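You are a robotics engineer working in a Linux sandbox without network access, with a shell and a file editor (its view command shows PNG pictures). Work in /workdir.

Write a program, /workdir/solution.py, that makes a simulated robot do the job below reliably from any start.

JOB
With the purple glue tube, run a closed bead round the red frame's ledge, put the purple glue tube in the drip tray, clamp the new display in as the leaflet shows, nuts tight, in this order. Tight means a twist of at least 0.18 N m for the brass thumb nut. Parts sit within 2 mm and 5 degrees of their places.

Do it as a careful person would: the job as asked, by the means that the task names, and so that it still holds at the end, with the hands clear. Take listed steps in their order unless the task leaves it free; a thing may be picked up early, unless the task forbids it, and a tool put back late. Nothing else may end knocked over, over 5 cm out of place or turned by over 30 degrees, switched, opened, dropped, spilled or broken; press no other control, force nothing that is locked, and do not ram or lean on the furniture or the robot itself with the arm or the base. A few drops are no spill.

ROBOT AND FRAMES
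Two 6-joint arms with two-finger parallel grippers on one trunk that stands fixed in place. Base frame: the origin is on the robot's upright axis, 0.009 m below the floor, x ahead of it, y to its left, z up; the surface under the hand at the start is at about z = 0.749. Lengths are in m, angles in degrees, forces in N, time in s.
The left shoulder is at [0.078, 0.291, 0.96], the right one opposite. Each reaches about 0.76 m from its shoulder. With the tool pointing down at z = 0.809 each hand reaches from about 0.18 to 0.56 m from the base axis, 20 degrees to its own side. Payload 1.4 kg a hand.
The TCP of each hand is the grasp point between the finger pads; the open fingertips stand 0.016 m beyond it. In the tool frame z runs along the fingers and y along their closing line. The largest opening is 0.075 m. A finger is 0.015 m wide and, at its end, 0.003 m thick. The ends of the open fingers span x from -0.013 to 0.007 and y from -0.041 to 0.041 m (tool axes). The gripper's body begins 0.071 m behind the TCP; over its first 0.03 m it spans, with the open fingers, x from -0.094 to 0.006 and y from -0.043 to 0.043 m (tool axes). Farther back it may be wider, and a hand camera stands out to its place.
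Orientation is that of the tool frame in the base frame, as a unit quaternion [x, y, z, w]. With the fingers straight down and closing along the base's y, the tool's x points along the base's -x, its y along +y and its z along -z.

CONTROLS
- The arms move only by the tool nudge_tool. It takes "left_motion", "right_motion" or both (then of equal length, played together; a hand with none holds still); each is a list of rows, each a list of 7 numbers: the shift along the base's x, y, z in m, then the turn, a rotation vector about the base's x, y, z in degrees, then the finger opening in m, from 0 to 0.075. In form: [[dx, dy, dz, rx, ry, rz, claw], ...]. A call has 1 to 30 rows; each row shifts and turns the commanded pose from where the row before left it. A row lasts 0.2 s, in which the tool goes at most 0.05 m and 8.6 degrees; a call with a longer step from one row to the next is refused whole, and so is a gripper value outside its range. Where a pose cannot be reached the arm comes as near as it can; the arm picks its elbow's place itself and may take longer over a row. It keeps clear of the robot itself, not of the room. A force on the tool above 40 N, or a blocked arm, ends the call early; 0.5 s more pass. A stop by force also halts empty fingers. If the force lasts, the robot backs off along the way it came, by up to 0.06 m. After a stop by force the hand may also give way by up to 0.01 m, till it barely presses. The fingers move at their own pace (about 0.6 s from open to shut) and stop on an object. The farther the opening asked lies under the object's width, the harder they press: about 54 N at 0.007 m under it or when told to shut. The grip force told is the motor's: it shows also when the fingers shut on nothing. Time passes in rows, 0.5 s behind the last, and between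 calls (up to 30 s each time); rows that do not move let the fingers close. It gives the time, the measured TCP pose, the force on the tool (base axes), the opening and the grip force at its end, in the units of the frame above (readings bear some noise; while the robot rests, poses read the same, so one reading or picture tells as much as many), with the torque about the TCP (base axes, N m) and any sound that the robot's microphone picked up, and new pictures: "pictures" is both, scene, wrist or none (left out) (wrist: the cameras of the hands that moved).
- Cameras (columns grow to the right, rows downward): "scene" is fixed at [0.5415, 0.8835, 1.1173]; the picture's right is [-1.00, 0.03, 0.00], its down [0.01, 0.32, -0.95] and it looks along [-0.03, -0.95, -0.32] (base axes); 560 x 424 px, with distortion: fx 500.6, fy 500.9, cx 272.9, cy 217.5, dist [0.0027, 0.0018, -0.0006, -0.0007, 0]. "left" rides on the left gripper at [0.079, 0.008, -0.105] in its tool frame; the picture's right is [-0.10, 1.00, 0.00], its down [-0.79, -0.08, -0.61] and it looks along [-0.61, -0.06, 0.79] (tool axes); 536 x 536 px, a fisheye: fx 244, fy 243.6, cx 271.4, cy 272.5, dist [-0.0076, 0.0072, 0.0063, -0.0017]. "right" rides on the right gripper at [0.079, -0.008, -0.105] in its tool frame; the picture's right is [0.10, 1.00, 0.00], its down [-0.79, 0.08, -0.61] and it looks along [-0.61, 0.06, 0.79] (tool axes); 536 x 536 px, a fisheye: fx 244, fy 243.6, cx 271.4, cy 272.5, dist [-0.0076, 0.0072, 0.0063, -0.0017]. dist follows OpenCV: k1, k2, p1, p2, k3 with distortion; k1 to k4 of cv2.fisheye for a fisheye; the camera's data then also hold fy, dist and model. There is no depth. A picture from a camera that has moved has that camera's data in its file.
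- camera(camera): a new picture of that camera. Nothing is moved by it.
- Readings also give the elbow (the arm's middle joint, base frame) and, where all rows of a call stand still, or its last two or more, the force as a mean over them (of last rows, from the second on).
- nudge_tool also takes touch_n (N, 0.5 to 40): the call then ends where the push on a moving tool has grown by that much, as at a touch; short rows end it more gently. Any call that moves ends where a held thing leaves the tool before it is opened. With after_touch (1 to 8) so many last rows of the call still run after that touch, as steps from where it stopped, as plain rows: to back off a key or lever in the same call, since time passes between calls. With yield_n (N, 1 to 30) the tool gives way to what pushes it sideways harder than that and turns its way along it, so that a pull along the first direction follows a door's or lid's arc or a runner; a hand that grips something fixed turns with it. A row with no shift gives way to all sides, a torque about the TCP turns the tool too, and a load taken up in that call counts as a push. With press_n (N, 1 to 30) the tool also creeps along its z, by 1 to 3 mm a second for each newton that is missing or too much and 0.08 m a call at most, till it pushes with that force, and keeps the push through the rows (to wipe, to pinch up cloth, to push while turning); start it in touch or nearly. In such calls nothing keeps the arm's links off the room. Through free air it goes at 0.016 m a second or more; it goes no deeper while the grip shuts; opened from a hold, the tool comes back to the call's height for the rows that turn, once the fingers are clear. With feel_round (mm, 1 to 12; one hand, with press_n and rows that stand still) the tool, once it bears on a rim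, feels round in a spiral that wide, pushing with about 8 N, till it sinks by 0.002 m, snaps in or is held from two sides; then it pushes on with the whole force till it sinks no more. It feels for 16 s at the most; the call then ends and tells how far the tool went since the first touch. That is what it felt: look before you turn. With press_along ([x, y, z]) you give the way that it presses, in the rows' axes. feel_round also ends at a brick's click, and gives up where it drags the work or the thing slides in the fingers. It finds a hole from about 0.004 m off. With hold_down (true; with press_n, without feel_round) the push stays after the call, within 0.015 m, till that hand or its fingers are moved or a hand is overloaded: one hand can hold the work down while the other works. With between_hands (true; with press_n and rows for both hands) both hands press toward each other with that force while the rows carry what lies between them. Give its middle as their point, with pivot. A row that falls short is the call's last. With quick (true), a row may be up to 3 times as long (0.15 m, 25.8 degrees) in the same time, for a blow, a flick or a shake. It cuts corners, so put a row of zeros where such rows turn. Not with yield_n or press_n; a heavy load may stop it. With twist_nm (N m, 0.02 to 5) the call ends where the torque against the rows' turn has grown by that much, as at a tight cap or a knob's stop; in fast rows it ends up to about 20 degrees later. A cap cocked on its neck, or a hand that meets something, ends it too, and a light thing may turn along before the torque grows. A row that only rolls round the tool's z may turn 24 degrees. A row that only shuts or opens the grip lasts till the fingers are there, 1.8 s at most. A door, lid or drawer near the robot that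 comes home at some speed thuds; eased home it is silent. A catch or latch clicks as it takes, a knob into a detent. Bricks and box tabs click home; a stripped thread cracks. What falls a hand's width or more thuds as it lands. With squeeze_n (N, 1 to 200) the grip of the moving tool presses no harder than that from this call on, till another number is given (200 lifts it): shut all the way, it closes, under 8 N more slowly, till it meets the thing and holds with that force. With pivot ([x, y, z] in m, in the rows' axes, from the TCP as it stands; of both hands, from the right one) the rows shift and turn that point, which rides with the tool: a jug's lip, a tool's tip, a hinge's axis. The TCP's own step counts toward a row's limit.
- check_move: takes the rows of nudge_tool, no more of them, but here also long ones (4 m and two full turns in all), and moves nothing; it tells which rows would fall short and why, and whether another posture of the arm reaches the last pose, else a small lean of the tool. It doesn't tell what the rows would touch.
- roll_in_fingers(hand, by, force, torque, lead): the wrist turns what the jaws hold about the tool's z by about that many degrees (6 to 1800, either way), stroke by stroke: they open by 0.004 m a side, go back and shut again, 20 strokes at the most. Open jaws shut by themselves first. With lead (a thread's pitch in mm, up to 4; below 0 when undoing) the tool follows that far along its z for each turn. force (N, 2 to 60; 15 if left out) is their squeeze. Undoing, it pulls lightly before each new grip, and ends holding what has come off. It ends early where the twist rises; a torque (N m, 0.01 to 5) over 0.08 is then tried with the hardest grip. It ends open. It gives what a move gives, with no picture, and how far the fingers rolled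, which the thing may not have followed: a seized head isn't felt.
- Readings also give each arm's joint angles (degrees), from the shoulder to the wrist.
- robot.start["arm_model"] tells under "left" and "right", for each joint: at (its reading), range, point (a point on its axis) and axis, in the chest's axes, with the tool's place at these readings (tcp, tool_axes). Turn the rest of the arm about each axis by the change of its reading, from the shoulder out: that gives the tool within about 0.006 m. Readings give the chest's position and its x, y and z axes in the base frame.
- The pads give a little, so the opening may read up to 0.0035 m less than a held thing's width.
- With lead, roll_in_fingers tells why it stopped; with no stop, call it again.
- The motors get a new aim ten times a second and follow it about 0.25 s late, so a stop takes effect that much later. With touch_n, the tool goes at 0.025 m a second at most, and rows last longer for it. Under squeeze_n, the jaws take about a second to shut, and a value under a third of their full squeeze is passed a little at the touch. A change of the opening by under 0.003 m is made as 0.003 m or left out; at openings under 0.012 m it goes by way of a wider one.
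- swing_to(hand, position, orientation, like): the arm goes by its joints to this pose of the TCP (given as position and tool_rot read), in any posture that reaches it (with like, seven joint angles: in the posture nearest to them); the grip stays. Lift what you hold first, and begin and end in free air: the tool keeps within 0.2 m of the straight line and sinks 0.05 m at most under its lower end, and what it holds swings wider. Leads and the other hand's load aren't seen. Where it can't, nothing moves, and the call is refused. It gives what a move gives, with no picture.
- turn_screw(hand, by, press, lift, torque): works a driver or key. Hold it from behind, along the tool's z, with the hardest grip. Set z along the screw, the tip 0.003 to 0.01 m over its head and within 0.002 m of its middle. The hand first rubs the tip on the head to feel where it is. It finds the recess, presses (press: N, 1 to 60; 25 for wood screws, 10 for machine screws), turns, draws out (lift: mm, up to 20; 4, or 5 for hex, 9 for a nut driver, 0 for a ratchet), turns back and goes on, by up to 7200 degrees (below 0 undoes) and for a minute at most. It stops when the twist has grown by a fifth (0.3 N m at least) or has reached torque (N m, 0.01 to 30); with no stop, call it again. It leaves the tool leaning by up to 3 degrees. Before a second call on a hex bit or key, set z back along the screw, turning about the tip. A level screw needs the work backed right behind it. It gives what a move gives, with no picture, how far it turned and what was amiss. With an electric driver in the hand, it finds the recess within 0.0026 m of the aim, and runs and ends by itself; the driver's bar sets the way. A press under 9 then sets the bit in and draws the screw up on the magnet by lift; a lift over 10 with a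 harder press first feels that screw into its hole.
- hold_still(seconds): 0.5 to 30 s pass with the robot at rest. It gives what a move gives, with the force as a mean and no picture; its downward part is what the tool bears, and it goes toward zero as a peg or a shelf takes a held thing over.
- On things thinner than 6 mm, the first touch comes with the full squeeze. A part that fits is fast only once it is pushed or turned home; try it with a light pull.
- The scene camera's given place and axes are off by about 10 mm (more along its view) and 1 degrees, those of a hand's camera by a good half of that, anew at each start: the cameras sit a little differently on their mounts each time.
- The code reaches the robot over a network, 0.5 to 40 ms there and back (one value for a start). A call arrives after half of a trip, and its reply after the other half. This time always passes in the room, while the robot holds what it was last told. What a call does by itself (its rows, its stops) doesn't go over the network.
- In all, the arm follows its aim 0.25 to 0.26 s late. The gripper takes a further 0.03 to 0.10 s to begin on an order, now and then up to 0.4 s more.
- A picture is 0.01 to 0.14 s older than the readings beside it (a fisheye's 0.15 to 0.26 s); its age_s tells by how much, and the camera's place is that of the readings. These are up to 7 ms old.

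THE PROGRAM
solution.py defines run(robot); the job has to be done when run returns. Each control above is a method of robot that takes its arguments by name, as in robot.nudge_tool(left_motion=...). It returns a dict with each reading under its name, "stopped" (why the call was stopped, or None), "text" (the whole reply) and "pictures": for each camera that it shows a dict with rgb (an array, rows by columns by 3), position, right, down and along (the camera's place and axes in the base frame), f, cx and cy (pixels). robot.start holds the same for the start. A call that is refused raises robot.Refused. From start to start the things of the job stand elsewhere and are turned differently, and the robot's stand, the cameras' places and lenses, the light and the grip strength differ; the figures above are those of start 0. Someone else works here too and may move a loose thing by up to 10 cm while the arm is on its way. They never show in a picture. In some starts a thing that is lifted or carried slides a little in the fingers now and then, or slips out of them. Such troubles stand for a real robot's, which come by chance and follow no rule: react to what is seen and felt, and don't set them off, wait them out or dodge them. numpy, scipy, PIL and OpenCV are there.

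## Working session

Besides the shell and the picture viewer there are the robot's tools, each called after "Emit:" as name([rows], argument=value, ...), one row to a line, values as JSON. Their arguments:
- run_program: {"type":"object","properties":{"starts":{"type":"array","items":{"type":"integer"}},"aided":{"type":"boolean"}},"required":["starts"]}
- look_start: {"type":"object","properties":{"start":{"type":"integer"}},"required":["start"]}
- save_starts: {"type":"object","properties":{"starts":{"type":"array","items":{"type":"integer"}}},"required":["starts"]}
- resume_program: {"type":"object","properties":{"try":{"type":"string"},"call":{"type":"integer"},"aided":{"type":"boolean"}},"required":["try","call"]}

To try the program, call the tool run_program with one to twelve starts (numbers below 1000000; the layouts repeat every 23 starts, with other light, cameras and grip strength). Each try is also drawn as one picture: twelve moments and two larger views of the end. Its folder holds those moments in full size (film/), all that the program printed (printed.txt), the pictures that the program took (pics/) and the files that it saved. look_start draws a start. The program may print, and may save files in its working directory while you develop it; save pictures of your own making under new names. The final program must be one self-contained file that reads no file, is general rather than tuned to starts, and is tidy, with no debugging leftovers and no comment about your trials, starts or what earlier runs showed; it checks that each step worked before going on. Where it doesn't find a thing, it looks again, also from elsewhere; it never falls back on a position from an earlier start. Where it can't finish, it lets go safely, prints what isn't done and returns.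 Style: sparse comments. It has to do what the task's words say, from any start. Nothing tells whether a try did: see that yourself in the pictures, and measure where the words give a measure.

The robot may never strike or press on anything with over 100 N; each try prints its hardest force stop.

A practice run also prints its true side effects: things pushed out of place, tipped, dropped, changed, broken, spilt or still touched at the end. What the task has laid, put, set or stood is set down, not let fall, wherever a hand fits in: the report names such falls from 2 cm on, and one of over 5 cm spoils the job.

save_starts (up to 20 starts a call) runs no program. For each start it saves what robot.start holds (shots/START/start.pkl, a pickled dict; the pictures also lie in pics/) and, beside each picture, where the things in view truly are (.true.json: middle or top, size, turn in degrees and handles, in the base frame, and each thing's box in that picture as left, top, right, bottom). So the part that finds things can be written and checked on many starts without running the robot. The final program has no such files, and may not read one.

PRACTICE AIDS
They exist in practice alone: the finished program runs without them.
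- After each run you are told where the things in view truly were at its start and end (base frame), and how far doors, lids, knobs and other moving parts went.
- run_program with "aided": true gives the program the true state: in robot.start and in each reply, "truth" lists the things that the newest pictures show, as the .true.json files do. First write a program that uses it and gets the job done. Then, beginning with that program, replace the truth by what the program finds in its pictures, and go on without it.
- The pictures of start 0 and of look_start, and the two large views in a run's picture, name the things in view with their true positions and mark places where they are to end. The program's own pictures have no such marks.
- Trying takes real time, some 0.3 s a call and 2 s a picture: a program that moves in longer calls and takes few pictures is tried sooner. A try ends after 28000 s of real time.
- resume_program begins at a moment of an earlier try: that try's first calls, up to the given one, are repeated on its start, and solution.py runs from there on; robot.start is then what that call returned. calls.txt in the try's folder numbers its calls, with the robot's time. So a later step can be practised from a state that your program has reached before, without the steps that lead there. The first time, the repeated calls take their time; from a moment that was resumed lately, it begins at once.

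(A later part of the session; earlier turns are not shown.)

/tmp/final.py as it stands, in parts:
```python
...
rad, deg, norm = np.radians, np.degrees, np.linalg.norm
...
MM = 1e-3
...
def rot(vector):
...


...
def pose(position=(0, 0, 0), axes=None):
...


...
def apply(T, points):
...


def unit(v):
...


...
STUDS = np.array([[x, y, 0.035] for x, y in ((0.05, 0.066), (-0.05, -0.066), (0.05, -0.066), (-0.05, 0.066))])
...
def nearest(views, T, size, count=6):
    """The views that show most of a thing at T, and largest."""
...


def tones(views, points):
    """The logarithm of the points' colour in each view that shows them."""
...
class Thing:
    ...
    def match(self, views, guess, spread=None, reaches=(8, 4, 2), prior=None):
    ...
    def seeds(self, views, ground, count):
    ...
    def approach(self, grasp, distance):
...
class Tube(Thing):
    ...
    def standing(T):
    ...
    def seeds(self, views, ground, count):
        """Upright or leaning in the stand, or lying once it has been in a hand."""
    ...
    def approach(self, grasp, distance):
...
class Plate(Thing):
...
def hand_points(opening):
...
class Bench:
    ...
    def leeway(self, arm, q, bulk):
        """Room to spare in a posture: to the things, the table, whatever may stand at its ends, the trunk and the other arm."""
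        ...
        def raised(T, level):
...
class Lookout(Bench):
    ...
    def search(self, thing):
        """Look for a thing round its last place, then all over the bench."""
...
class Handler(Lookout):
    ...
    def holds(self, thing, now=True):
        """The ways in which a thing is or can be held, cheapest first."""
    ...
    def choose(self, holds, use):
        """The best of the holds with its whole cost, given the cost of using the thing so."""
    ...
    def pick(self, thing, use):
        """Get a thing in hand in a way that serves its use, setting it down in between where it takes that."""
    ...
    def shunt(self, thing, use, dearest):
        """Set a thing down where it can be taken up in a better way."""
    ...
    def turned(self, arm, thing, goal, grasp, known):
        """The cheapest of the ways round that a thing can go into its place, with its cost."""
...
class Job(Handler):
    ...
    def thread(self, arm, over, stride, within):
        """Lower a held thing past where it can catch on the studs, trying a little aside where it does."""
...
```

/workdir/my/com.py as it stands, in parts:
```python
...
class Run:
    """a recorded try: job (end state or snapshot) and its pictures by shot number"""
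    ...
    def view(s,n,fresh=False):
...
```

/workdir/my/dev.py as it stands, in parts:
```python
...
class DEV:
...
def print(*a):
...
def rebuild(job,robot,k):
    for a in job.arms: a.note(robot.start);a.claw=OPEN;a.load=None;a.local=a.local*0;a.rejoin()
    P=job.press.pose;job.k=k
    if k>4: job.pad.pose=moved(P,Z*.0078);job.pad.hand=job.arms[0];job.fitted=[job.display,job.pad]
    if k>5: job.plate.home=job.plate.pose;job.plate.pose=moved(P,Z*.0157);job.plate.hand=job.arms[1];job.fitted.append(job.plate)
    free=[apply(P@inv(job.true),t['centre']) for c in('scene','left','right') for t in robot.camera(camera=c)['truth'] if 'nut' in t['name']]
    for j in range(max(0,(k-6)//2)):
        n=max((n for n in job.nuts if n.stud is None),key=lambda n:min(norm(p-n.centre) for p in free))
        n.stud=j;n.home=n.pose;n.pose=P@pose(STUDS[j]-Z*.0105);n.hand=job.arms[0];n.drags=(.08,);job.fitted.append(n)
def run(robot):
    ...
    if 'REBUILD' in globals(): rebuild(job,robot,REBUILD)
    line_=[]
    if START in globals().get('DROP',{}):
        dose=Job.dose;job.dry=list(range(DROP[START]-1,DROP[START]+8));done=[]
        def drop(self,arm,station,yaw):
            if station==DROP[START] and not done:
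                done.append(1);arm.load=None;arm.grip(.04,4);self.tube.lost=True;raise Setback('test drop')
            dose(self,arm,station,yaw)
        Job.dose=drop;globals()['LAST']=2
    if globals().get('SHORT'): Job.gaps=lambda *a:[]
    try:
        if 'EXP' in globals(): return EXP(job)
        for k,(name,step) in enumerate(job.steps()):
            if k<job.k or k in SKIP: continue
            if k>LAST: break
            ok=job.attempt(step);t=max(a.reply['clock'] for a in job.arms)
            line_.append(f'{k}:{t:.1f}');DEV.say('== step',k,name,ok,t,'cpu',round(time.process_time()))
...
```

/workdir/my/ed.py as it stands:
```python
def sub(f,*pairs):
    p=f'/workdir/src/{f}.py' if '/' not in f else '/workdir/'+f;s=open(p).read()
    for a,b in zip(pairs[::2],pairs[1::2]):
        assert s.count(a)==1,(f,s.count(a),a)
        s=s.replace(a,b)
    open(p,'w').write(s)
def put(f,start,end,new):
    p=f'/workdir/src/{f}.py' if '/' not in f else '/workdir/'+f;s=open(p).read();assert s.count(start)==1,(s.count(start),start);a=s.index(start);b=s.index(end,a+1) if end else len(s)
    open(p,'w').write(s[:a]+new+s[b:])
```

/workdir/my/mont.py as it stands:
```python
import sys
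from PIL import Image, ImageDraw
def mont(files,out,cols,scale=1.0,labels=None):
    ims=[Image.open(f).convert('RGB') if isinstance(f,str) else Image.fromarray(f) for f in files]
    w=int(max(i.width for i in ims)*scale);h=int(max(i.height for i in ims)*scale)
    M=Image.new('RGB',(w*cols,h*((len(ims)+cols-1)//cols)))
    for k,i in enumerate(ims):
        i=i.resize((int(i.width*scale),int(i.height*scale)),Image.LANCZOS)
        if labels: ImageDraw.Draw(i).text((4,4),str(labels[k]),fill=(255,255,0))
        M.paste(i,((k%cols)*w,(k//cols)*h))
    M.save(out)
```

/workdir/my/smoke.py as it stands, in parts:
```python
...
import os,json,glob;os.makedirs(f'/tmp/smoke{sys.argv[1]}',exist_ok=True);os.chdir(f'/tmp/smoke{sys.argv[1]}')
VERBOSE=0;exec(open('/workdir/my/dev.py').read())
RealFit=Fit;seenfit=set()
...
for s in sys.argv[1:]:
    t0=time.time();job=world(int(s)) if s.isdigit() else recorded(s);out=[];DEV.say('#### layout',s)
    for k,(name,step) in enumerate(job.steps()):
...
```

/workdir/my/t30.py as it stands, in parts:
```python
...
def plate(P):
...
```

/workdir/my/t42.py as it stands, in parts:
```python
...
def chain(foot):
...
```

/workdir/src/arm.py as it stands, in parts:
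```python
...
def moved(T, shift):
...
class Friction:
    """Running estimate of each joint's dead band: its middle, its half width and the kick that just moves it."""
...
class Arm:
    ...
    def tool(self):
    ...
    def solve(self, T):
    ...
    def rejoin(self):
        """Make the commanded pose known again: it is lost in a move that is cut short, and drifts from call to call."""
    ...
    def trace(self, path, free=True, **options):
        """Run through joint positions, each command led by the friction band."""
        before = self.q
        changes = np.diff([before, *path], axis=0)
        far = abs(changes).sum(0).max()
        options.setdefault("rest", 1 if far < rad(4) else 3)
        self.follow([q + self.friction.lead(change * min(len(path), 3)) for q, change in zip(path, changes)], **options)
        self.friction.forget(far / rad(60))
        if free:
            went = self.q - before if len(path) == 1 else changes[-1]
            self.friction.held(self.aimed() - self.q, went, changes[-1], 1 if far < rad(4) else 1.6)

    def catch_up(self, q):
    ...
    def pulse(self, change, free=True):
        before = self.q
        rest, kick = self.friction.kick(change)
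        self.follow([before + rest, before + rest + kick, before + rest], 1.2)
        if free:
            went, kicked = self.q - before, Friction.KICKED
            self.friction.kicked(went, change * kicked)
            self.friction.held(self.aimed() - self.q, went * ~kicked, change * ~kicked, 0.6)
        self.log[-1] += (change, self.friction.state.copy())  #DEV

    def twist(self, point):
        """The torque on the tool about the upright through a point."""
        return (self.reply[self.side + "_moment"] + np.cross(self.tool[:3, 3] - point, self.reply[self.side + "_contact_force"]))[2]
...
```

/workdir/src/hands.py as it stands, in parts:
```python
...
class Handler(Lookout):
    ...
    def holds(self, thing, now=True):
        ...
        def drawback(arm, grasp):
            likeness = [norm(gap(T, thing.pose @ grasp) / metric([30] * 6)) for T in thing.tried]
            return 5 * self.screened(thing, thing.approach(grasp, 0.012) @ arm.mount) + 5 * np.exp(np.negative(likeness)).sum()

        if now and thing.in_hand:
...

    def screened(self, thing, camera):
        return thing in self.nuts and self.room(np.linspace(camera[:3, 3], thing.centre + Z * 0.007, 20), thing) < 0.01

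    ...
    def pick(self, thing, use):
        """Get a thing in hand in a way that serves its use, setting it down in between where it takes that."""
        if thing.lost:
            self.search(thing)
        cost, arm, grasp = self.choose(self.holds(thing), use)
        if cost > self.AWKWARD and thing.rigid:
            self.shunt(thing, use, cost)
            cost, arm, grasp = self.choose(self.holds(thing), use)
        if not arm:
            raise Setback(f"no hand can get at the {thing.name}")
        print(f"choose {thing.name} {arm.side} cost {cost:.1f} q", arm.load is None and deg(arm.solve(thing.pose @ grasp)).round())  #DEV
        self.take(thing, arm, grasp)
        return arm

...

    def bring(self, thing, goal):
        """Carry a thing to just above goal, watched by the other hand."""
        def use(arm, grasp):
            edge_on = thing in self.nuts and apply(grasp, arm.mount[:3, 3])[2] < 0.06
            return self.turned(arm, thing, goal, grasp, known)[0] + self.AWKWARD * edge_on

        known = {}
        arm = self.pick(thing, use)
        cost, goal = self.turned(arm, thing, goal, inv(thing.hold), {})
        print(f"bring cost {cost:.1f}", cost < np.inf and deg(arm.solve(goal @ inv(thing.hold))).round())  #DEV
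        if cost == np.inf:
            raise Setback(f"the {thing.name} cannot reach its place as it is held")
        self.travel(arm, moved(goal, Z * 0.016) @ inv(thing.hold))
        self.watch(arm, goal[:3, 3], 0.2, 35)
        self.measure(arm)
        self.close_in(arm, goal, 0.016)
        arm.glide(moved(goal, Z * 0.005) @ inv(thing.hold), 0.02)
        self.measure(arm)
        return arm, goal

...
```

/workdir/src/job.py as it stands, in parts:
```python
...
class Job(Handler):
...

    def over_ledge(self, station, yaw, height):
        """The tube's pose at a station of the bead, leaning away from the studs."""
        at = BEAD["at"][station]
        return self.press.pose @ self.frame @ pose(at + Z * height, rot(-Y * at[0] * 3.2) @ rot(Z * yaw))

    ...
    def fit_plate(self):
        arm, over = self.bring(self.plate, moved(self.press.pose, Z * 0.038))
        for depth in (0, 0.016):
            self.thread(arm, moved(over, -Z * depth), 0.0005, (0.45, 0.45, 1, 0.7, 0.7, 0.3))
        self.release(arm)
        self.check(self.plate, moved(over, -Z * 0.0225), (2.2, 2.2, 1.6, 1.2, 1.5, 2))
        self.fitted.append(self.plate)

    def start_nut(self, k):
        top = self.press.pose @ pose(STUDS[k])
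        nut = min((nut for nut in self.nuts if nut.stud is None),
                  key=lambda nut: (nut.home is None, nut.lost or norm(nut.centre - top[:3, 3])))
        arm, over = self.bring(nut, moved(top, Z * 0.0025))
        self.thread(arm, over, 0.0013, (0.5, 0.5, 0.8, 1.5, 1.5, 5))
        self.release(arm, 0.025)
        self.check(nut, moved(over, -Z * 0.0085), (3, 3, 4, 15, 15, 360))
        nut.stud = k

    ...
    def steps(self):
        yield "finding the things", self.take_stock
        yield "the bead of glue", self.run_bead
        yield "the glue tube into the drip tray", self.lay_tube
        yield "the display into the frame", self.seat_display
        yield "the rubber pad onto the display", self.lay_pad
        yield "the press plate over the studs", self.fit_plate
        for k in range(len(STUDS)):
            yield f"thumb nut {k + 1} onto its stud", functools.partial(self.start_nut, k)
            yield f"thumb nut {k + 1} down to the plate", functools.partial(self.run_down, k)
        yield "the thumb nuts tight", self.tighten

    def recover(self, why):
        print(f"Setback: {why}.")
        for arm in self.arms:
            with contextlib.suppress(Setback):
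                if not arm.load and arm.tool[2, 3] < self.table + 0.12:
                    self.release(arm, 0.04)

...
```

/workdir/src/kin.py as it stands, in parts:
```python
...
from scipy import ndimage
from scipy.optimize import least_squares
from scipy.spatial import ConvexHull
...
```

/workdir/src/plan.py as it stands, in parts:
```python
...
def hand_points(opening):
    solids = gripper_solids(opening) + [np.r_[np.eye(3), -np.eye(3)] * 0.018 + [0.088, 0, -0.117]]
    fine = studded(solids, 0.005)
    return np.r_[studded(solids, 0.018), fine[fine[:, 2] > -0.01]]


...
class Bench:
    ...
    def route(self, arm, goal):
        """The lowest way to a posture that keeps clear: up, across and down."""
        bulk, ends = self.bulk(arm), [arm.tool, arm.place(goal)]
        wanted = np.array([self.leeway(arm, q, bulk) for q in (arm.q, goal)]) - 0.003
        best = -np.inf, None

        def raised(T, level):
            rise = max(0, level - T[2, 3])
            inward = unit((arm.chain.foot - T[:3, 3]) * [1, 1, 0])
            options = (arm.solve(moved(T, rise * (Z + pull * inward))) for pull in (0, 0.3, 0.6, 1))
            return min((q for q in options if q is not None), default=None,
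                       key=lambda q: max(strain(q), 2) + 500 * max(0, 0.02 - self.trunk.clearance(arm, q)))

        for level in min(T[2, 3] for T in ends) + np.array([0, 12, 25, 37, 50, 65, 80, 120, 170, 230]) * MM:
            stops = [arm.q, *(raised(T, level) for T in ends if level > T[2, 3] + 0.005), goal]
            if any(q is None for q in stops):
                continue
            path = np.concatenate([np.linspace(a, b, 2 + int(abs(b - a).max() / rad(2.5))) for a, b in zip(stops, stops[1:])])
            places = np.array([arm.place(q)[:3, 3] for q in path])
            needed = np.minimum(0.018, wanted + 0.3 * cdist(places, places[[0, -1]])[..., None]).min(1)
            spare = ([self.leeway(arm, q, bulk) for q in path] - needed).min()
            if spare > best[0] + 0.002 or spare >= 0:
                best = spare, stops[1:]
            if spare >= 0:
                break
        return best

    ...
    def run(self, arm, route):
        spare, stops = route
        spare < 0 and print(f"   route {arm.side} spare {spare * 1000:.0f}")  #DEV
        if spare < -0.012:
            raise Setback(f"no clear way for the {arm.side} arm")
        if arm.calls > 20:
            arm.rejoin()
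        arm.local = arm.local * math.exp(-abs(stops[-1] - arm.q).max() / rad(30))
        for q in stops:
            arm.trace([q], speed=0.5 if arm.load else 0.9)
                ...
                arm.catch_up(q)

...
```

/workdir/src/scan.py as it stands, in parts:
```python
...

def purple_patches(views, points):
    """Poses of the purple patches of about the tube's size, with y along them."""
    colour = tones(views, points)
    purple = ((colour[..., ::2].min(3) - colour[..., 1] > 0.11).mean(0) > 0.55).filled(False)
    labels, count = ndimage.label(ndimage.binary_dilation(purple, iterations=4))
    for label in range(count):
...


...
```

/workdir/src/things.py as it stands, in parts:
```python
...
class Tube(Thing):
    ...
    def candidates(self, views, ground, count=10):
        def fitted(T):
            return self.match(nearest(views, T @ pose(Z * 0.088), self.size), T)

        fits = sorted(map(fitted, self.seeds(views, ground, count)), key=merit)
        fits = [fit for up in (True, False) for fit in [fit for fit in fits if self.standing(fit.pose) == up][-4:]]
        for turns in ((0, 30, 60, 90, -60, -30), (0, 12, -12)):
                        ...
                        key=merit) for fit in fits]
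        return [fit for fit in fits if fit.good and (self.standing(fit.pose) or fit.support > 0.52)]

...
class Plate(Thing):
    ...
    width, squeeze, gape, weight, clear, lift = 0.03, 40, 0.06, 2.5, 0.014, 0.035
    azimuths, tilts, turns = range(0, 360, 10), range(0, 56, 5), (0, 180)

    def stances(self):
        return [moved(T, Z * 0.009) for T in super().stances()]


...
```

```bash
cd /workdir && cat src/tube.py && cat > my/t1.py <<'E'
import sys,glob,re; sys.path.insert(0,'my')
from com import *
P=np.array([[x,0,z] for x in(-6,0,6) for z in range(66,126,5)])*MM
for d in sorted(glob.glob('runs/052_*'))+['runs/049_start87']:
    r=Run(d[5:]);out=[]
    for m in re.finditer(r'\[(\d+)\] spot glue tube (\d+) (\S+) .*? at \[(.*?)\]',open(d+'/detail.txt').read()):
        n=int(m[1]);x=np.array(m[4].split(),float);T=r.job.press.pose@pose(x[:3]*MM,rot(rad(x[3:])))
        V=[r.view(k,n<20) for k in (range(1,n+1) if n<20 else range(n-(11 if n==69 else 3),n+1))]
        V=nearest(V,T@pose(Z*.088),.02);c=tones(V,apply(T,P))
        out.append('%d:%s/%s p%.2f'%(n,m[2],m[3],(c[...,::2].min(-1)-c[...,1]>.11).mean()))
    print(d[-3:],*out)
E
python my/t1.py
```

```text
# ---------------------------------------------------------------- the tube

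def ovals(*rows):
    return np.concatenate([circle(1, z) * [a, b, 1] for z, a, b in rows]) * MM


TUBE_RING = (47.84, 14.37, 13.27)
TUBE_NOZZLE = ovals((5.3, 1.4, 1.4), (14.37, 2.86, 2.86))
TUBE_SHOULDER = ovals((22.46, 11.0, 11.0), (24.17, 13.07, 12.91), TUBE_RING)
TUBE_WAIST = ovals(TUBE_RING, (78.4, 17.7, 10.95))
TUBE_BODY = ovals(TUBE_RING, (79.1, 17.4, 10.67), (117, 20.73, 5.58), (143.3, 22.84, 0.73))
TUBE_CRIMP = ovals((143.3, 22.84, 0.73), (153, 22.84, 0.73))
TUBE_SOLIDS = [ovals((0, 1, 1), (22, 4, 4)), TUBE_SHOULDER, TUBE_BODY, TUBE_CRIMP]


def tube_edges(eye):
    nozzle = outline(TUBE_NOZZLE, eye, LIGHT, spacing=0.001)
    shoulder = outline(TUBE_SHOULDER, eye, LIGHT, spacing=0.0015)
    waist = outline(TUBE_WAIST, eye, GREEN)
    beside = abs(shoulder["at"] @ unit(np.cross(Z, eye))) > 0.0045
    return np.concatenate([nozzle[nozzle["at"][:, 2] < 0.0125], shoulder[beside & (shoulder["at"][:, 2] < 0.045)],
                           waist[abs(waist["at"][:, 2] - 0.063) < 0.013],
                           toward(loop(ovals(TUBE_RING), LIGHT, kind=RIDGE, spacing=0.0015), eye, 0.4)])


def tube_outline(eye):
    body, crimp = (outline(solid, eye, LIGHT, kind=EITHER, spacing=0.003) for solid in (TUBE_BODY, TUBE_CRIMP))
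    band = strand([[-0.02, 0, 0.1454], [0.02, 0, 0.1454]], Z, LIGHT, spacing=0.003)
    return np.concatenate([body[abs(body["at"][:, 2] - 0.0995) < 0.0435], crimp[crimp["at"][:, 2] > 0.1435],
                           band[abs(unit(eye - band["at"])[:, 1]) > 0.3]])
103 18:370/0.55 p0.07
105 18:396/0.62 p0.55
106 18:436/0.65 p0.29
107 18:418/0.65 p0.28
109 18:433/0.68 p0.36 26:83/0.60 p0.00 32:140/0.41 p0.00 38:150/0.43 p0.00 45:132/0.44 p0.00 51:113/0.43 p0.00 69:552/0.66 p0.03 77:699/0.83 p0.03
111 18:450/0.68 p0.69
112 18:398/0.62 p0.25
113 18:436/0.65 p0.33
114 18:453/0.70 p0.44
t92 18:447/0.69 p0.60
t94 18:392/0.60 p0.39
t97 18:397/0.60 p0.50
t87 204:286/0.53 p0.08
```

```bash
cd /workdir && sed -i 's/^P=.*/P=np.array([[x,0,z] for x in range(-15,16,3) for z in range(54,140,4)])*MM/' my/t1.py && python my/t1.py | tr '\n' ';'
```

```text
103 18:370/0.55 p0.12;105 18:396/0.62 p0.48;106 18:436/0.65 p0.26;107 18:418/0.65 p0.25;109 18:433/0.68 p0.34 26:83/0.60 p0.00 32:140/0.41 p0.00 38:150/0.43 p0.00 45:132/0.44 p0.00 51:113/0.43 p0.00 69:552/0.66 p0.05 77:699/0.83 p0.11;111 18:450/0.68 p0.58;112 18:398/0.62 p0.25;113 18:436/0.65 p0.31;114 18:453/0.70 p0.39;t92 18:447/0.69 p0.50;t94 18:392/0.60 p0.34;t97 18:397/0.60 p0.44;t87 204:286/0.53 p0.04;
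```

```bash
cd /workdir && cat > /tmp/e1.py <<'E'
import sys; sys.path.insert(0,'my')
from ed import *
sub('scan','''def purple_patches(views, points):
    """Poses of the purple patches of about the tube's size, with y along them."""
    colour = tones(views, points)
    purple = ((colour[..., ::2].min(3) - colour[..., 1] > 0.11).mean(0) > 0.55).filled(False)
''','''def purpleness(views, points):
    """The share of the views in which each point looks purple."""
    colour = tones(views, points)
    return (colour[..., ::2].min(-1) - colour[..., 1] > 0.11).mean(0).filled(0)


def purple_patches(views, points):
    """Poses of the purple patches of about the tube's size, with y along them."""
    purple = purpleness(views, points) > 0.55
''')
sub('tube','''TUBE_SOLIDS = ''','''TUBE_LABEL = np.array([[x, 0, z] for x in range(-15, 16, 3) for z in range(54, 140, 4)]) * MM
TUBE_SOLIDS = ''')
sub('things','''        def fitted(T):
            return self.match(nearest(views, T @ pose(Z * 0.088), self.size), T)

        fits = sorted(map(fitted, self.seeds(views, ground, count)), key=merit)
''','''        def close(T):
            return nearest(views, T @ pose(Z * 0.088), self.size)

        def fitted(T):
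            return self.match(close(T), T)

        def purple(T):
            return purpleness(close(T), apply(T, TUBE_LABEL)).mean() > 0.012

        fits = sorted((fit for fit in map(fitted, self.seeds(views, ground, count)) if purple(fit.pose)), key=merit)
''','''if fit.good and (self.standing(fit.pose) or fit.support > 0.52)]''','''if fit.good and purple(fit.pose) and (self.standing(fit.pose) or fit.support > 0.52)]''')
sub('arm','''        if free:
            went, kicked = self.q - before, Friction.KICKED
            self.friction.kicked(went, change * kicked)
''','''        went, kicked = self.q - before, Friction.KICKED
        if abs(went - change).max() > rad(1.4):
            self.friction = Friction()
            self.rejoin()
        elif free:
            self.friction.kicked(went, change * kicked)
''')
sub('plan','fine[fine[:, 2] > -0.01]]','fine[fine[:, 2] > -0.036]]',
'''            spare = ([self.leeway(arm, q, bulk) for q in path] - needed).min()
''','''            spare = (([self.leeway(arm, q, bulk) for q in path] - needed) * [1, 1, 0.08, 1, 1]).min()
''')
sub('hands','''            return 5 * self.screened(thing, thing.approach(grasp, 0.012) @ arm.mount) + 5 * np.exp(np.negative(likeness)).sum()
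''','''            unseen = self.screened(thing, thing.approach(grasp, 0.012) @ arm.mount)
            return 5 * (unseen + np.exp(np.negative(likeness)).sum()) + (self.brushing(thing, grasp) if self.plate in self.fitted else 0)
''','''    def screened(self, thing, camera):''','''    def brushing(self, thing, grasp):
        """The cost of gripping close to where the plate lies loose on the studs, which must not be touched."""
        room = Plate(moved(self.press.pose, Z * Plate.SEAT)).distance(apply(thing.pose @ grasp, hand_points(thing.gape)))
        return 40 * max(0, 1 - room / 0.016) ** 2

    def screened(self, thing, camera):''')
sub('things','''    azimuths, tilts, turns = range(0, 360, 10), range(0, 56, 5), (0, 180)
''','''    azimuths, tilts, turns = range(0, 360, 10), range(0, 56, 5), (0, 180)
    SEAT = 0.0155
''')
sub('job','''moved(over, -Z * 0.0225), (2.2''','''moved(over, Z * (Plate.SEAT - 0.038)), (2.2''',
'''    def over_ledge(self''','''    def clear_press(self):
        """Move away the nuts that will be hard to get at once the plate is on."""
        for nut in self.nuts:
            def use(arm, grasp):
                return self.brushing(nut, grasp)

            if nut.lost and nut.pose is not None:
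                self.search(nut)
            cost, arm, grasp = self.choose(self.holds(nut), use)
            arm and print(f"brushing {self.brushing(nut, grasp):.1f} cost {cost:.1f}")  #DEV
            if nut.in_hand or arm and use(arm, grasp) > 7:
                self.shunt(nut, use, np.inf)

    def over_ledge(self''',
'''        nut = min((nut for nut in self.nuts if nut.stud is None),
                  key=lambda nut: (nut.home is None, nut.lost or norm(nut.centre - top[:3, 3])))
        arm, over''','''        nut = self.next_nut(top[:3, 3])
        arm, over''',
'''    def start_nut(self, k):''','''    def next_nut(self, stud):
        """The nearest nut; one that lies close to the plate waits till the others hold that down."""
        def turn(nut):
            distance = norm(nut.centre - stud)
            return not nut.in_hand, distance > 0.045 and self.plate.distance([nut.centre]) < 0.02, distance

        loose = [nut for nut in self.nuts if nut.stud is None]
        for nut in loose:
            if nut.lost:
                self.search(nut)
        return min(loose, key=turn)

    def start_nut(self, k):''',
'''        yield "the bead of glue"''','''        yield "room round the press", self.clear_press
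        yield "the bead of glue"''',
'''                if not arm.load and arm.tool[2, 3] < self.table + 0.12:''','''                if not arm.load and (arm.claw == 0 or arm.tool[2, 3] < self.table + 0.12):''')
sub('my/dev.py','if k>4: job.pad','if k>5: job.pad','if k>5: job.plate.home','if k>6: job.plate.home','(k-6)//2','(k-7)//2',"globals()['LAST']=2","globals()['LAST']=3")
E
python /tmp/e1.py; cat my/stub.py; (DRY=99 python my/smoke.py $(seq 0 11) > /tmp/smoke.txt 2>&1 &); DRY=99 python my/smoke.py $(seq 12 22) > /tmp/smoke2.txt 2>&1; cat /tmp/smoke.txt /tmp/smoke2.txt | awk '{print $1,$2,$(NF-4),$(NF-3),$(NF-2),$(NF-1),$NF}' | tr '\n' ';'
```

```text
def stub(job):
    job.dry=job.dry[:int(os.environ.get("DRY",6))]
    def spot(thing,*a,**k):
        thing.lost=False
        return True
    job.spot=spot
    tt=job.tube_in_tray
    def intray(): tt();job.tube.lost=False;return True
    job.tube_in_tray=intray
    g=job.gaps
    def gaps(*a): g(*a);return []
    job.gaps=gaps
    if os.environ.get('TUMBLE'):
        rng=np.random.default_rng(int(job.press.pose[0,3]*1e4))
        for n in job.nuts[1:]:
            if n.pose is not None: n.home=n.pose;n.pose=pose([*n.pose[:2,3],job.table])@(Nut.on_rim(rng.uniform(0,360)) if rng.random()<.65 else pose(Z*.014,rot(Y*np.pi)))
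    gg=job.gauge
    def gauge(a,nut):
        P=nut.pose;gg(a,nut);nut.pose=P;return job.press.pose[2,3]+.035-P[2,3]
    job.gauge=gauge
    h=job.hidden_rim;n=[0]
    def hid(a):
        h(a);n[0]+=1;return RIM[:8*(n[0]==1)]
    job.hidden_rim=hid
0 6 1813 1982 2044 cpu 44;1 6 1789 1958 2023 cpu 35;2 7 1754 1922 1988 cpu 34;3 5 1820 1982 2047 cpu 52;4 5 1526 1696 1750 cpu 33;5 5 1787 1950 2010 cpu 41;6 3 1584 1754 1818 cpu 36;7 6 1742 1907 1979 cpu 31;8 5 1766 1931 1991 cpu 39;9 7 1634 1798 1863 cpu 35;10 5 1634 1803 1860 cpu 35;12 7 1971 2140 2211 cpu 35;13 6 1604 1773 1839 cpu 36;14 7 1845 2016 2070 cpu 49;15 50 1731 1897 1968 cpu 41;16 7 1607 1778 1842 cpu 39;17 7 1816 1979 2048 cpu 47;18 6 1787 1948 2018 cpu 46;19 5 1596 1761 1815 cpu 38;20 6 1552 1723 1787 cpu 33;21 7 1578 1749 1813 cpu 35;22 6 the right arm cpu 27;
```

```bash
cd /workdir && tail -1 /tmp/smoke2.txt; tail -1 /tmp/smoke.txt | cut -c1-100; cat /tmp/smoke0/detail.txt /tmp/smoke12/detail.txt | grep -E "####|brushing|choose thumb|shunt" | sed -E 's/^\[[0-9]+\] //; s/choose thumb nut (.)[a-z]* cost ([0-9.]+).*/\1\2/; s/brushing ([0-9.]+) cost.*/b\1/; s/shunt.*/S/; s/#### layout/\n/' | grep -v "^b0.0" | tr '\n' ' ' | sed 's/   */\n/g'; echo; grep -v anchor /tmp/smoke12/detail.txt | tail -4 | cut -c1-150
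```

```text
22 6 536 568 650 701 770 840 1011 1076 1243 FAIL 11 no clear way for the right arm cpu 27
10 5 621 653 735 787 863 929 1096 1162 1331 1389 1576 1634 1803 1860 cpu 35

0 b1.8 l0.9 l0.4 S l0.9 r2.7
1 l0.6 r0.3 r0.4 r0.6
2 b0.2 r6.7 r0.4 r0.3 r0.3
3 l0.8 l0.6 S l1.6 S l0.3
4 l2.1 l0.3 l0.5 r0.8
5 l0.9 l1.5 l0.9 S l0.3
6 b0.3 l1.7 r0.3 r0.8 r0.4
7 l0.9 r0.3 r0.6 r0.6
8 l0.6 r0.9 S l0.9 l7.5
9 b1.2 r0.8 l2.3 r0.3 l0.3
10 l0.4 r0.6 l0.7 l1.5
11
12 b1.2 l12.6 l0.4 r0.9 r1.7
13 l0.3 r0.3 r0.6 r0.9
14 b2.7 r0.5 r0.7 r0.3 S r0.3
15 b27.1 S b0.2 l6.0 r0.3 r0.5 r0.6
16 b1.3 r0.9 r0.3 r0.3 S l0.3
17 b2.5 l2.4 r0.4 r0.7 S l0.3
18 b4.6 l0.9 r0.3 r0.6 S l0.3
19 b2.0 l11.2 S l0.3 r1.2 l1.1
20 l1.6 l0.3 l0.6 r0.7
21 l1.8 l0.3 r0.4 r0.6
22 b2.3 l3.0 r0.4 r0.9 
[3377] gauge thumb nut 300 0.95 True d [  0.    0.    4.8   0.    0.  135. ] at [-50. -66.  29.   0.   0.   0.] col  
[3377] choose thumb nut right cost 0.9 q [ 26.  16.  57.  18.   0. -47.]
[3379] refit thumb nut 300 0.95 True d [0. 0. 0. 0. 0. 0.] at [-144. -344.  -12.    0.    0.   43.] col  
[3379]    route right spare -12
```

```bash
cd /workdir && cat > /tmp/e1.py <<'E'
import sys; sys.path.insert(0,'my')
from ed import *
sub('hands','''arm.load is None and deg(arm.solve(thing.pose @ grasp)).round())  #DEV''','''arm.load is None and deg(arm.solve(thing.pose @ grasp)).round(), f"tilt {deg(math.acos(-(thing.pose @ grasp)[2, 2])):.0f} b {self.brushing(thing, grasp):.1f} u {use(arm, grasp):.1f} s {self.screened(thing, thing.approach(grasp, 0.012) @ arm.mount):d}")  #DEV''')
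sub('plan','''            if spare > best[0] + 0.002''','''            self.why = getattr(self, "why", [])[-9:] + [([self.leeway(arm, q, bulk) for q in path] - needed).min(0) * 1000] if "WHY" in globals() else []  #DEV
            if spare > best[0] + 0.002''','''spare {spare * 1000:.0f}")  #DEV''','''spare {spare * 1000:.0f}", *np.round(self.why))  #DEV''')
E
python /tmp/e1.py; echo 'WHY=1' >> my/stub.py; (DRY=4 python my/smoke.py 22 2 8 > /tmp/smoke.txt 2>&1 &); DRY=4 python my/smoke.py 12 15 19 > /tmp/smoke2.txt; sed -i '$d' my/stub.py; cat /tmp/smoke22/detail.txt /tmp/smoke12/detail.txt | grep -E "####|route|choose thumb nut [a-z]* cost ([3-9]|1[0-9])" | sed 's/  */ /g; s/\. / /g' | cut -c1-250
```

```text
[0] #### layout 22
[24] route left spare -0 [ 14 24 30 42 398.] [-15 14 20 94 327.] [-11 14 20 94 327.] [ -0 14 20 94 325.] [ -1 14 20 94 324.] [ -1 14 20 94 323.] [ -1 14 20 94 321.] [ -1 14 20 94 321.] [ -2 14 20 94 321.] [ -2 14 20 94 317.]
[63] choose thumb nut left cost 3.0 q [-48 27 38 25 -1 109.] tilt 0 b 2.0 u 0.1 s 0
[99] route right spare -12 [ 22 27 33 3 318.] [ 16 14 20 -43 318.] [ 16 14 20 -45 318.] [ 16 14 20 -46 318.] [ 16 14 20 -47 318.] [ 16 14 20 -48 318.] [ 16 14 20 -49 318.] [ 16 14 20 -49 318.] [ 16 14 20 -44 318.] [ 16 14 20 -12 316.]
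[99] #### layout 2
[123] route left spare -0 [-18 13 19 85 286.] [ -8 13 19 85 283.] [ -0 13 19 85 281.] [ -0 13 19 85 278.] [ -1 13 19 85 276.] [ -1 13 19 85 274.] [ -1 13 19 85 273.] [ -2 13 19 85 271.] [ -1 13 19 85 273.] [ -3 13 19 85 270.]
[162] choose thumb nut right cost 6.7 q [ 27 59 -21 33 -8 22.] tilt 20 b 1.1 u 0.2 s 1
[235] #### layout 8
[259] route left spare -1 [ 15 24 30 116 471.] [-18 14 20 209 460.] [-16 14 20 209 460.] [ -3 14 20 209 460.] [ -1 14 20 209 460.] [ -1 14 20 209 460.] [ -1 14 20 209 460.] [ -1 14 20 209 460.] [ -2 14 20 209 460.] [ -1 14 20 205 454.]
[353] choose thumb nut left cost 7.5 q [-37 47 5 21 24 -52.] tilt 30 b 4.4 u 0.1 s 0
[0] #### layout 12
[24] route left spare -2 [-18 14 20 214 409.] [-15 14 20 214 405.] [ -2 14 20 214 401.] [ -1 14 20 214 398.] [ -1 14 20 214 395.] [ -1 14 20 214 392.] [ -1 14 20 214 390.] [ -2 14 20 214 385.] [ -1 14 20 214 388.] [ -3 14 20 139 373.]
[63] choose thumb nut left cost 12.6 q [-37 39 22 1 11 -20.] tilt 30 b 11.6 u 0.1 s 0
[136] #### layout 15
[164] route left spare -1 [ 9 19 25 78 384.] [-17 13 19 165 339.] [-15 13 19 165 335.] [ -1 13 19 165 331.] [ -0 13 19 165 328.] [ -1 13 19 165 325.] [ -1 13 19 165 320.] [ -1 13 19 165 316.] [ -2 13 19 165 318.] [ -1 13 19 165 316.]
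[203] choose thumb nut left cost 6.0 q [-44 41 16 8 17 -34.] tilt 30 b 5.1 u 0.1 s 0
[276] #### layout 19
[300] route left spare -0 [ 14 24 30 26 448.] [-19 14 20 84 393.] [-10 14 20 84 393.] [ -0 14 20 84 393.] [ -1 14 20 84 393.] [ -1 14 20 84 393.] [ -1 14 20 84 393.] [ -1 14 20 84 393.] [ -2 14 20 84 393.] [ -2 14 20 84 387.]
[339] choose thumb nut left cost 11.2 q [-43 32 31 9 24 -52.] tilt 30 b 10.2 u 0.1 s 0
```

```bash
cd /workdir && cat > /tmp/e1.py <<'E'
import sys; sys.path.insert(0,'my')
from ed import *
sub('kin','import least_squares','import least_squares, linear_sum_assignment')
put('hands','    def bring(self, thing, goal):','        cost, goal = self.turned','''    def fitting(self, thing, goal):
        """Rates holds by how well they serve to put a thing at goal."""
        def use(arm, grasp):
            edge_on = thing in self.nuts and apply(grasp, arm.mount[:3, 3])[2] < 0.06
            return self.turned(arm, thing, goal, grasp, known)[0] + self.AWKWARD * edge_on

        known = {}
        return use

    def bring(self, thing, goal):
        """Carry a thing to just above goal, watched by the other hand."""
        arm = self.pick(thing, self.fitting(thing, goal))
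''')
put('job','    def next_nut(self, stud):','        self.thread(arm, over, 0.0013','''    def next_nut(self, tops):
        """The nut for the first of the bare studs, when all are shared out as handily as can be."""
        def effort(nut, holds, turn):
            distance = norm(nut.centre - tops[turn][:3, 3])
            if turn == 0 and (nut.in_hand or distance < 0.04):
                return -100 * (1 + nut.in_hand)
            cost = self.choose(holds, self.fitting(nut, tops[turn]))[0]
            beside_plate = self.plate.distance([nut.centre]) < 0.02
            return min(cost, self.AWKWARD) + 5 * distance - 2 * turn * beside_plate

        loose = [nut for nut in self.nuts if nut.stud is None]
        for nut in loose:
            if nut.lost:
                self.search(nut)
        efforts = [[effort(nut, holds, turn) for turn in range(len(tops))] for nut, holds in zip(loose, map(self.holds, loose))]
        return loose[linear_sum_assignment(efforts)[1].argmin()]

    def start_nut(self, k):
        tops = [self.press.pose @ pose(stud + Z * 0.0025) for stud in STUDS[k:]]
        nut = self.next_nut(tops)
        arm, over = self.bring(nut, tops[0])
''')
E
python /tmp/e1.py; cat > my/sm.sh <<'E'
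#!/bin/bash
cd /workdir; (DRY=${DRY:-3} python my/smoke.py $(seq 0 11) > /tmp/smoke.txt 2>&1 &) ; DRY=${DRY:-3} python my/smoke.py $(seq 12 22) > /tmp/smoke2.txt 2>&1; while pgrep -f my/smoke.py >/dev/null; do sleep 2; done
cat /tmp/smoke.txt /tmp/smoke2.txt | grep -vE "^[0-9 ]+ cpu" | sed -E 's/^([0-9]+)[0-9 ]+FAIL/\1 FAIL/' | cut -c1-150
cat /tmp/smoke0/detail.txt /tmp/smoke12/detail.txt | grep -E "####|choose thumb|shunt" | sed -E 's/^\[[0-9]+\] //; s/choose thumb nut (.)[a-z]* cost ([0-9.]+).*/\1\2/; s/shunt.*/S/; s/#### layout/|/' | tr '\n' ' '; cat /tmp/smoke.txt /tmp/smoke2.txt | awk '{printf "%s ", $NF}'
E
chmod +x my/sm.sh; my/sm.sh
```

```text
21 FAIL 14 no clear way for the left arm cpu 29
22 FAIL 11 no clear way for the right arm cpu 24
| 0 S l0.6 l0.4 r1.0 l0.7 | 1 r0.9 r0.3 r0.4 l0.3 | 2 r0.6 r0.3 r4.4 r0.4 | 3 l0.8 r0.7 S l1.6 l0.3 | 4 l0.3 r0.5 r0.4 l0.5 | 5 l1.5 r0.9 l0.9 l0.9 | 6 r0.9 r0.3 r0.3 r1.5 | 7 l0.9 r0.3 r0.6 l0.4 | 8 l0.6 r0.9 S l0.9 l7.5 | 9 l1.8 r0.3 r0.5 l0.3 | 10 l0.4 r0.6 l0.7 l0.5 | 11 S l0.3 l0.3 l0.8 l0.3 | 12 l12.6 r0.4 r0.9 l0.3 | 13 l0.6 r0.3 r0.6 l0.3 | 14 r0.5 r0.7 r0.3 S r0.3 | 15 S l6.0 r0.3 r0.5 l0.3 | 16 r0.9 r0.3 r0.3 S l0.3 | 17 l2.4 r0.4 r0.7 S l0.3 | 18 l0.9 r0.3 r0.6 S l0.3 | 19 S l0.3 r0.6 r1.2 l11.2 | 20 l0.4 r0.3 r0.7 l0.3 | 21 l0.3 r0.3 r0.4 r1.1 | 22 l0.8 r1.2 r0.9 43 34 34 52 32 35 36 34 59 34 35 45 43 37 57 42 38 60 58 53 32 29 24 
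```

```bash
cd /workdir && cat > /tmp/e1.py <<'E'
import sys; sys.path.insert(0,'my')
from ed import *
sub('job','return min(cost, self.AWKWARD) + 5 * distance','return (cost if cost < self.AWKWARD else 7) + 5 * distance')
sub('plan','''        def raised(T, level):
            rise = max(0, level - T[2, 3])
            inward = unit((arm.chain.foot - T[:3, 3]) * [1, 1, 0])
            options = (arm.solve(moved(T, rise * (Z + pull * inward))) for pull in (0, 0.3, 0.6, 1))
''','''        def raised(T, level, radius):
            rise, inward = max(0, level - T[2, 3]), (arm.chain.foot - T[:3, 3]) * [1, 1, 0]
            T = moved(T, -unit(inward) * max(0, radius - norm(inward)))
            options = (arm.solve(moved(T, rise * (Z + pull * unit(inward)))) for pull in (0, 0.3, 0.6, 1))
''','''        for level in min(T[2, 3] for T in ends) + np.array([0, 12, 25, 37, 50, 65, 80, 120, 170, 230]) * MM:
            stops = [arm.q, *(raised(T, level) for T in ends if level > T[2, 3] + 0.005), goal]
''','''        levels = min(T[2, 3] for T in ends) + np.array([0, 12, 25, 37, 50, 65, 80, 120, 170, 230]) * MM
        for radius, level in itertools.product((0, 0.3), levels):
            stops = [arm.q, *(raised(T, level, radius) for T in ends if radius or level > T[2, 3] + 0.005), goal]
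''','up, across and down."""','up, across and down, if need be farther out from the trunk."""')
E
python /tmp/e1.py;  echo 'WHY=1' >> my/stub.py; (DRY=4 python my/smoke.py 22 12 > /tmp/smoke.txt 2>&1 &); DRY=4 python my/smoke.py 21 19 8 | cut -c1-100; sed -i '$d' my/stub.py; cut -c1-100 /tmp/smoke.txt; cat /tmp/smoke22/detail.txt /tmp/smoke21/detail.txt | grep -E "####|route|choose thumb nut [a-z]* cost ([3-9]|1[0-9])" | sed 's/  */ /g; s/\. / /g' | cut -c1-100
```

```text
21 7 95 131 215 267 351 420 589 653 819 882 1044 1105 1281 1345 cpu 40
19 5 96 128 209 261 342 455 626 687 859 931 1097 1167 1336 1390 cpu 64
8 5 98 129 223 286 365 432 602 670 837 969 1161 1224 1389 1448 cpu 67
22 6 101 135 217 267 337 412 579 644 811 881 1047 1118 1285 1339 cpu 39
12 7 106 136 229 292 369 441 628 697 861 928 1132 1191 1358 1429 cpu 46
[0] #### layout 22
[24] route left spare -0 [ -2 14 20 94 317.] [-16 14 20 94 327.] [-11 14 20 94 327.] [ -0 14 20 94 3
[114] choose thumb nut left cost 11.1 q [-54 36 22 32 -1 111.] tilt 0 b 2.3 u 0.1 s 1
[136] #### layout 12
[160] route left spare -2 [-18 14 20 214 409.] [-15 14 20 214 405.] [ -2 14 20 214 401.] [ -1 14 20 
[199] choose thumb nut left cost 12.6 q [-37 39 22 1 11 -20.] tilt 30 b 11.6 u 0.1 s 0
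[0] #### layout 21
[24] route left spare -0 [ -4 14 20 50 292.] [-17 14 20 50 308.] [-11 14 20 50 308.] [ -0 14 20 50 3
[136] #### layout 19
[160] route left spare -0 [ -2 14 20 84 387.] [-12 14 20 84 393.] [ -9 14 20 84 393.] [ -0 14 20 84 
[254] choose thumb nut left cost 11.2 q [-43 32 31 9 24 -52.] tilt 30 b 10.2 u 0.1 s 0
[258] route left spare -3 [-10 10 16 18 285.] [ -5 10 16 19 282.] [ -3 10 16 19 279.] [ -2 10 16 19 
[276] #### layout 8
[300] route left spare -1 [ -1 14 20 205 454.] [-18 14 20 209 460.] [-16 14 20 209 460.] [ -3 14 20 
[394] choose thumb nut left cost 7.5 q [-37 47 5 21 24 -52.] tilt 30 b 4.4 u 0.1 s 0
```

```bash
cd /workdir && my/mk.sh "" && wc -l solution.py && ls runs | tail -3 && cat my/mk.sh && cat my/final.py
```

```text
2414 solution.py
052_start97
053_start1
053_start2
#!/bin/bash
# usage: mk.sh "FROM='031_start21/s0';SKIP=();LAST=99;VERBOSE=1"
cd /workdir; (cat src/{kin,cam,fit,grip,arm,press,tube,parts,scan,things,plan,look,hands,job}.py my/pk.py my/dev.py; echo "FROM=None;SKIP=();LAST=99;VERBOSE=0"; echo "$1") > solution.py
# builds the tidy file: final.py [target]
import sys,re,ast,collections
text=''.join(open(f'/workdir/src/{f}.py').read() for f in 'kin cam fit grip arm press tube parts scan things plan look hands job'.split())
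text=''.join(l for l in text.splitlines(True) if '#DEV' not in l)
open(sys.argv[1] if len(sys.argv)>1 else '/workdir/solution.py','w').write(text)
tree=ast.parse(text);stored=collections.Counter();loaded=collections.Counter()
for n in ast.walk(tree):
    if isinstance(n,(ast.FunctionDef,ast.ClassDef)): stored[n.name]+=1
    elif isinstance(n,ast.Name): (loaded if isinstance(n.ctx,ast.Load) else stored)[n.id]+=1
    elif isinstance(n,ast.Attribute): (loaded if isinstance(n.ctx,ast.Load) else stored)[n.attr]+=1
    elif isinstance(n,ast.alias): stored[n.asname or n.name]+=1
print('unused',[k for k in stored if not loaded[k] and not k.startswith('_')])
for f in ast.walk(tree):
    if isinstance(f,ast.FunctionDef):
        L={n.id for n in ast.walk(f) if isinstance(n,ast.Name) and isinstance(n.ctx,ast.Load)}
        S={n.id for n in ast.walk(f) if isinstance(n,ast.Name) and isinstance(n.ctx,ast.Store)}|{a.arg for a in f.args.args}
        if S-L-{'_','self'}: print(' in',f.name,S-L-{'_','self'})
print('lines',text.count('\n'),'longest',max(map(len,text.splitlines())),'DEV' in text)
```

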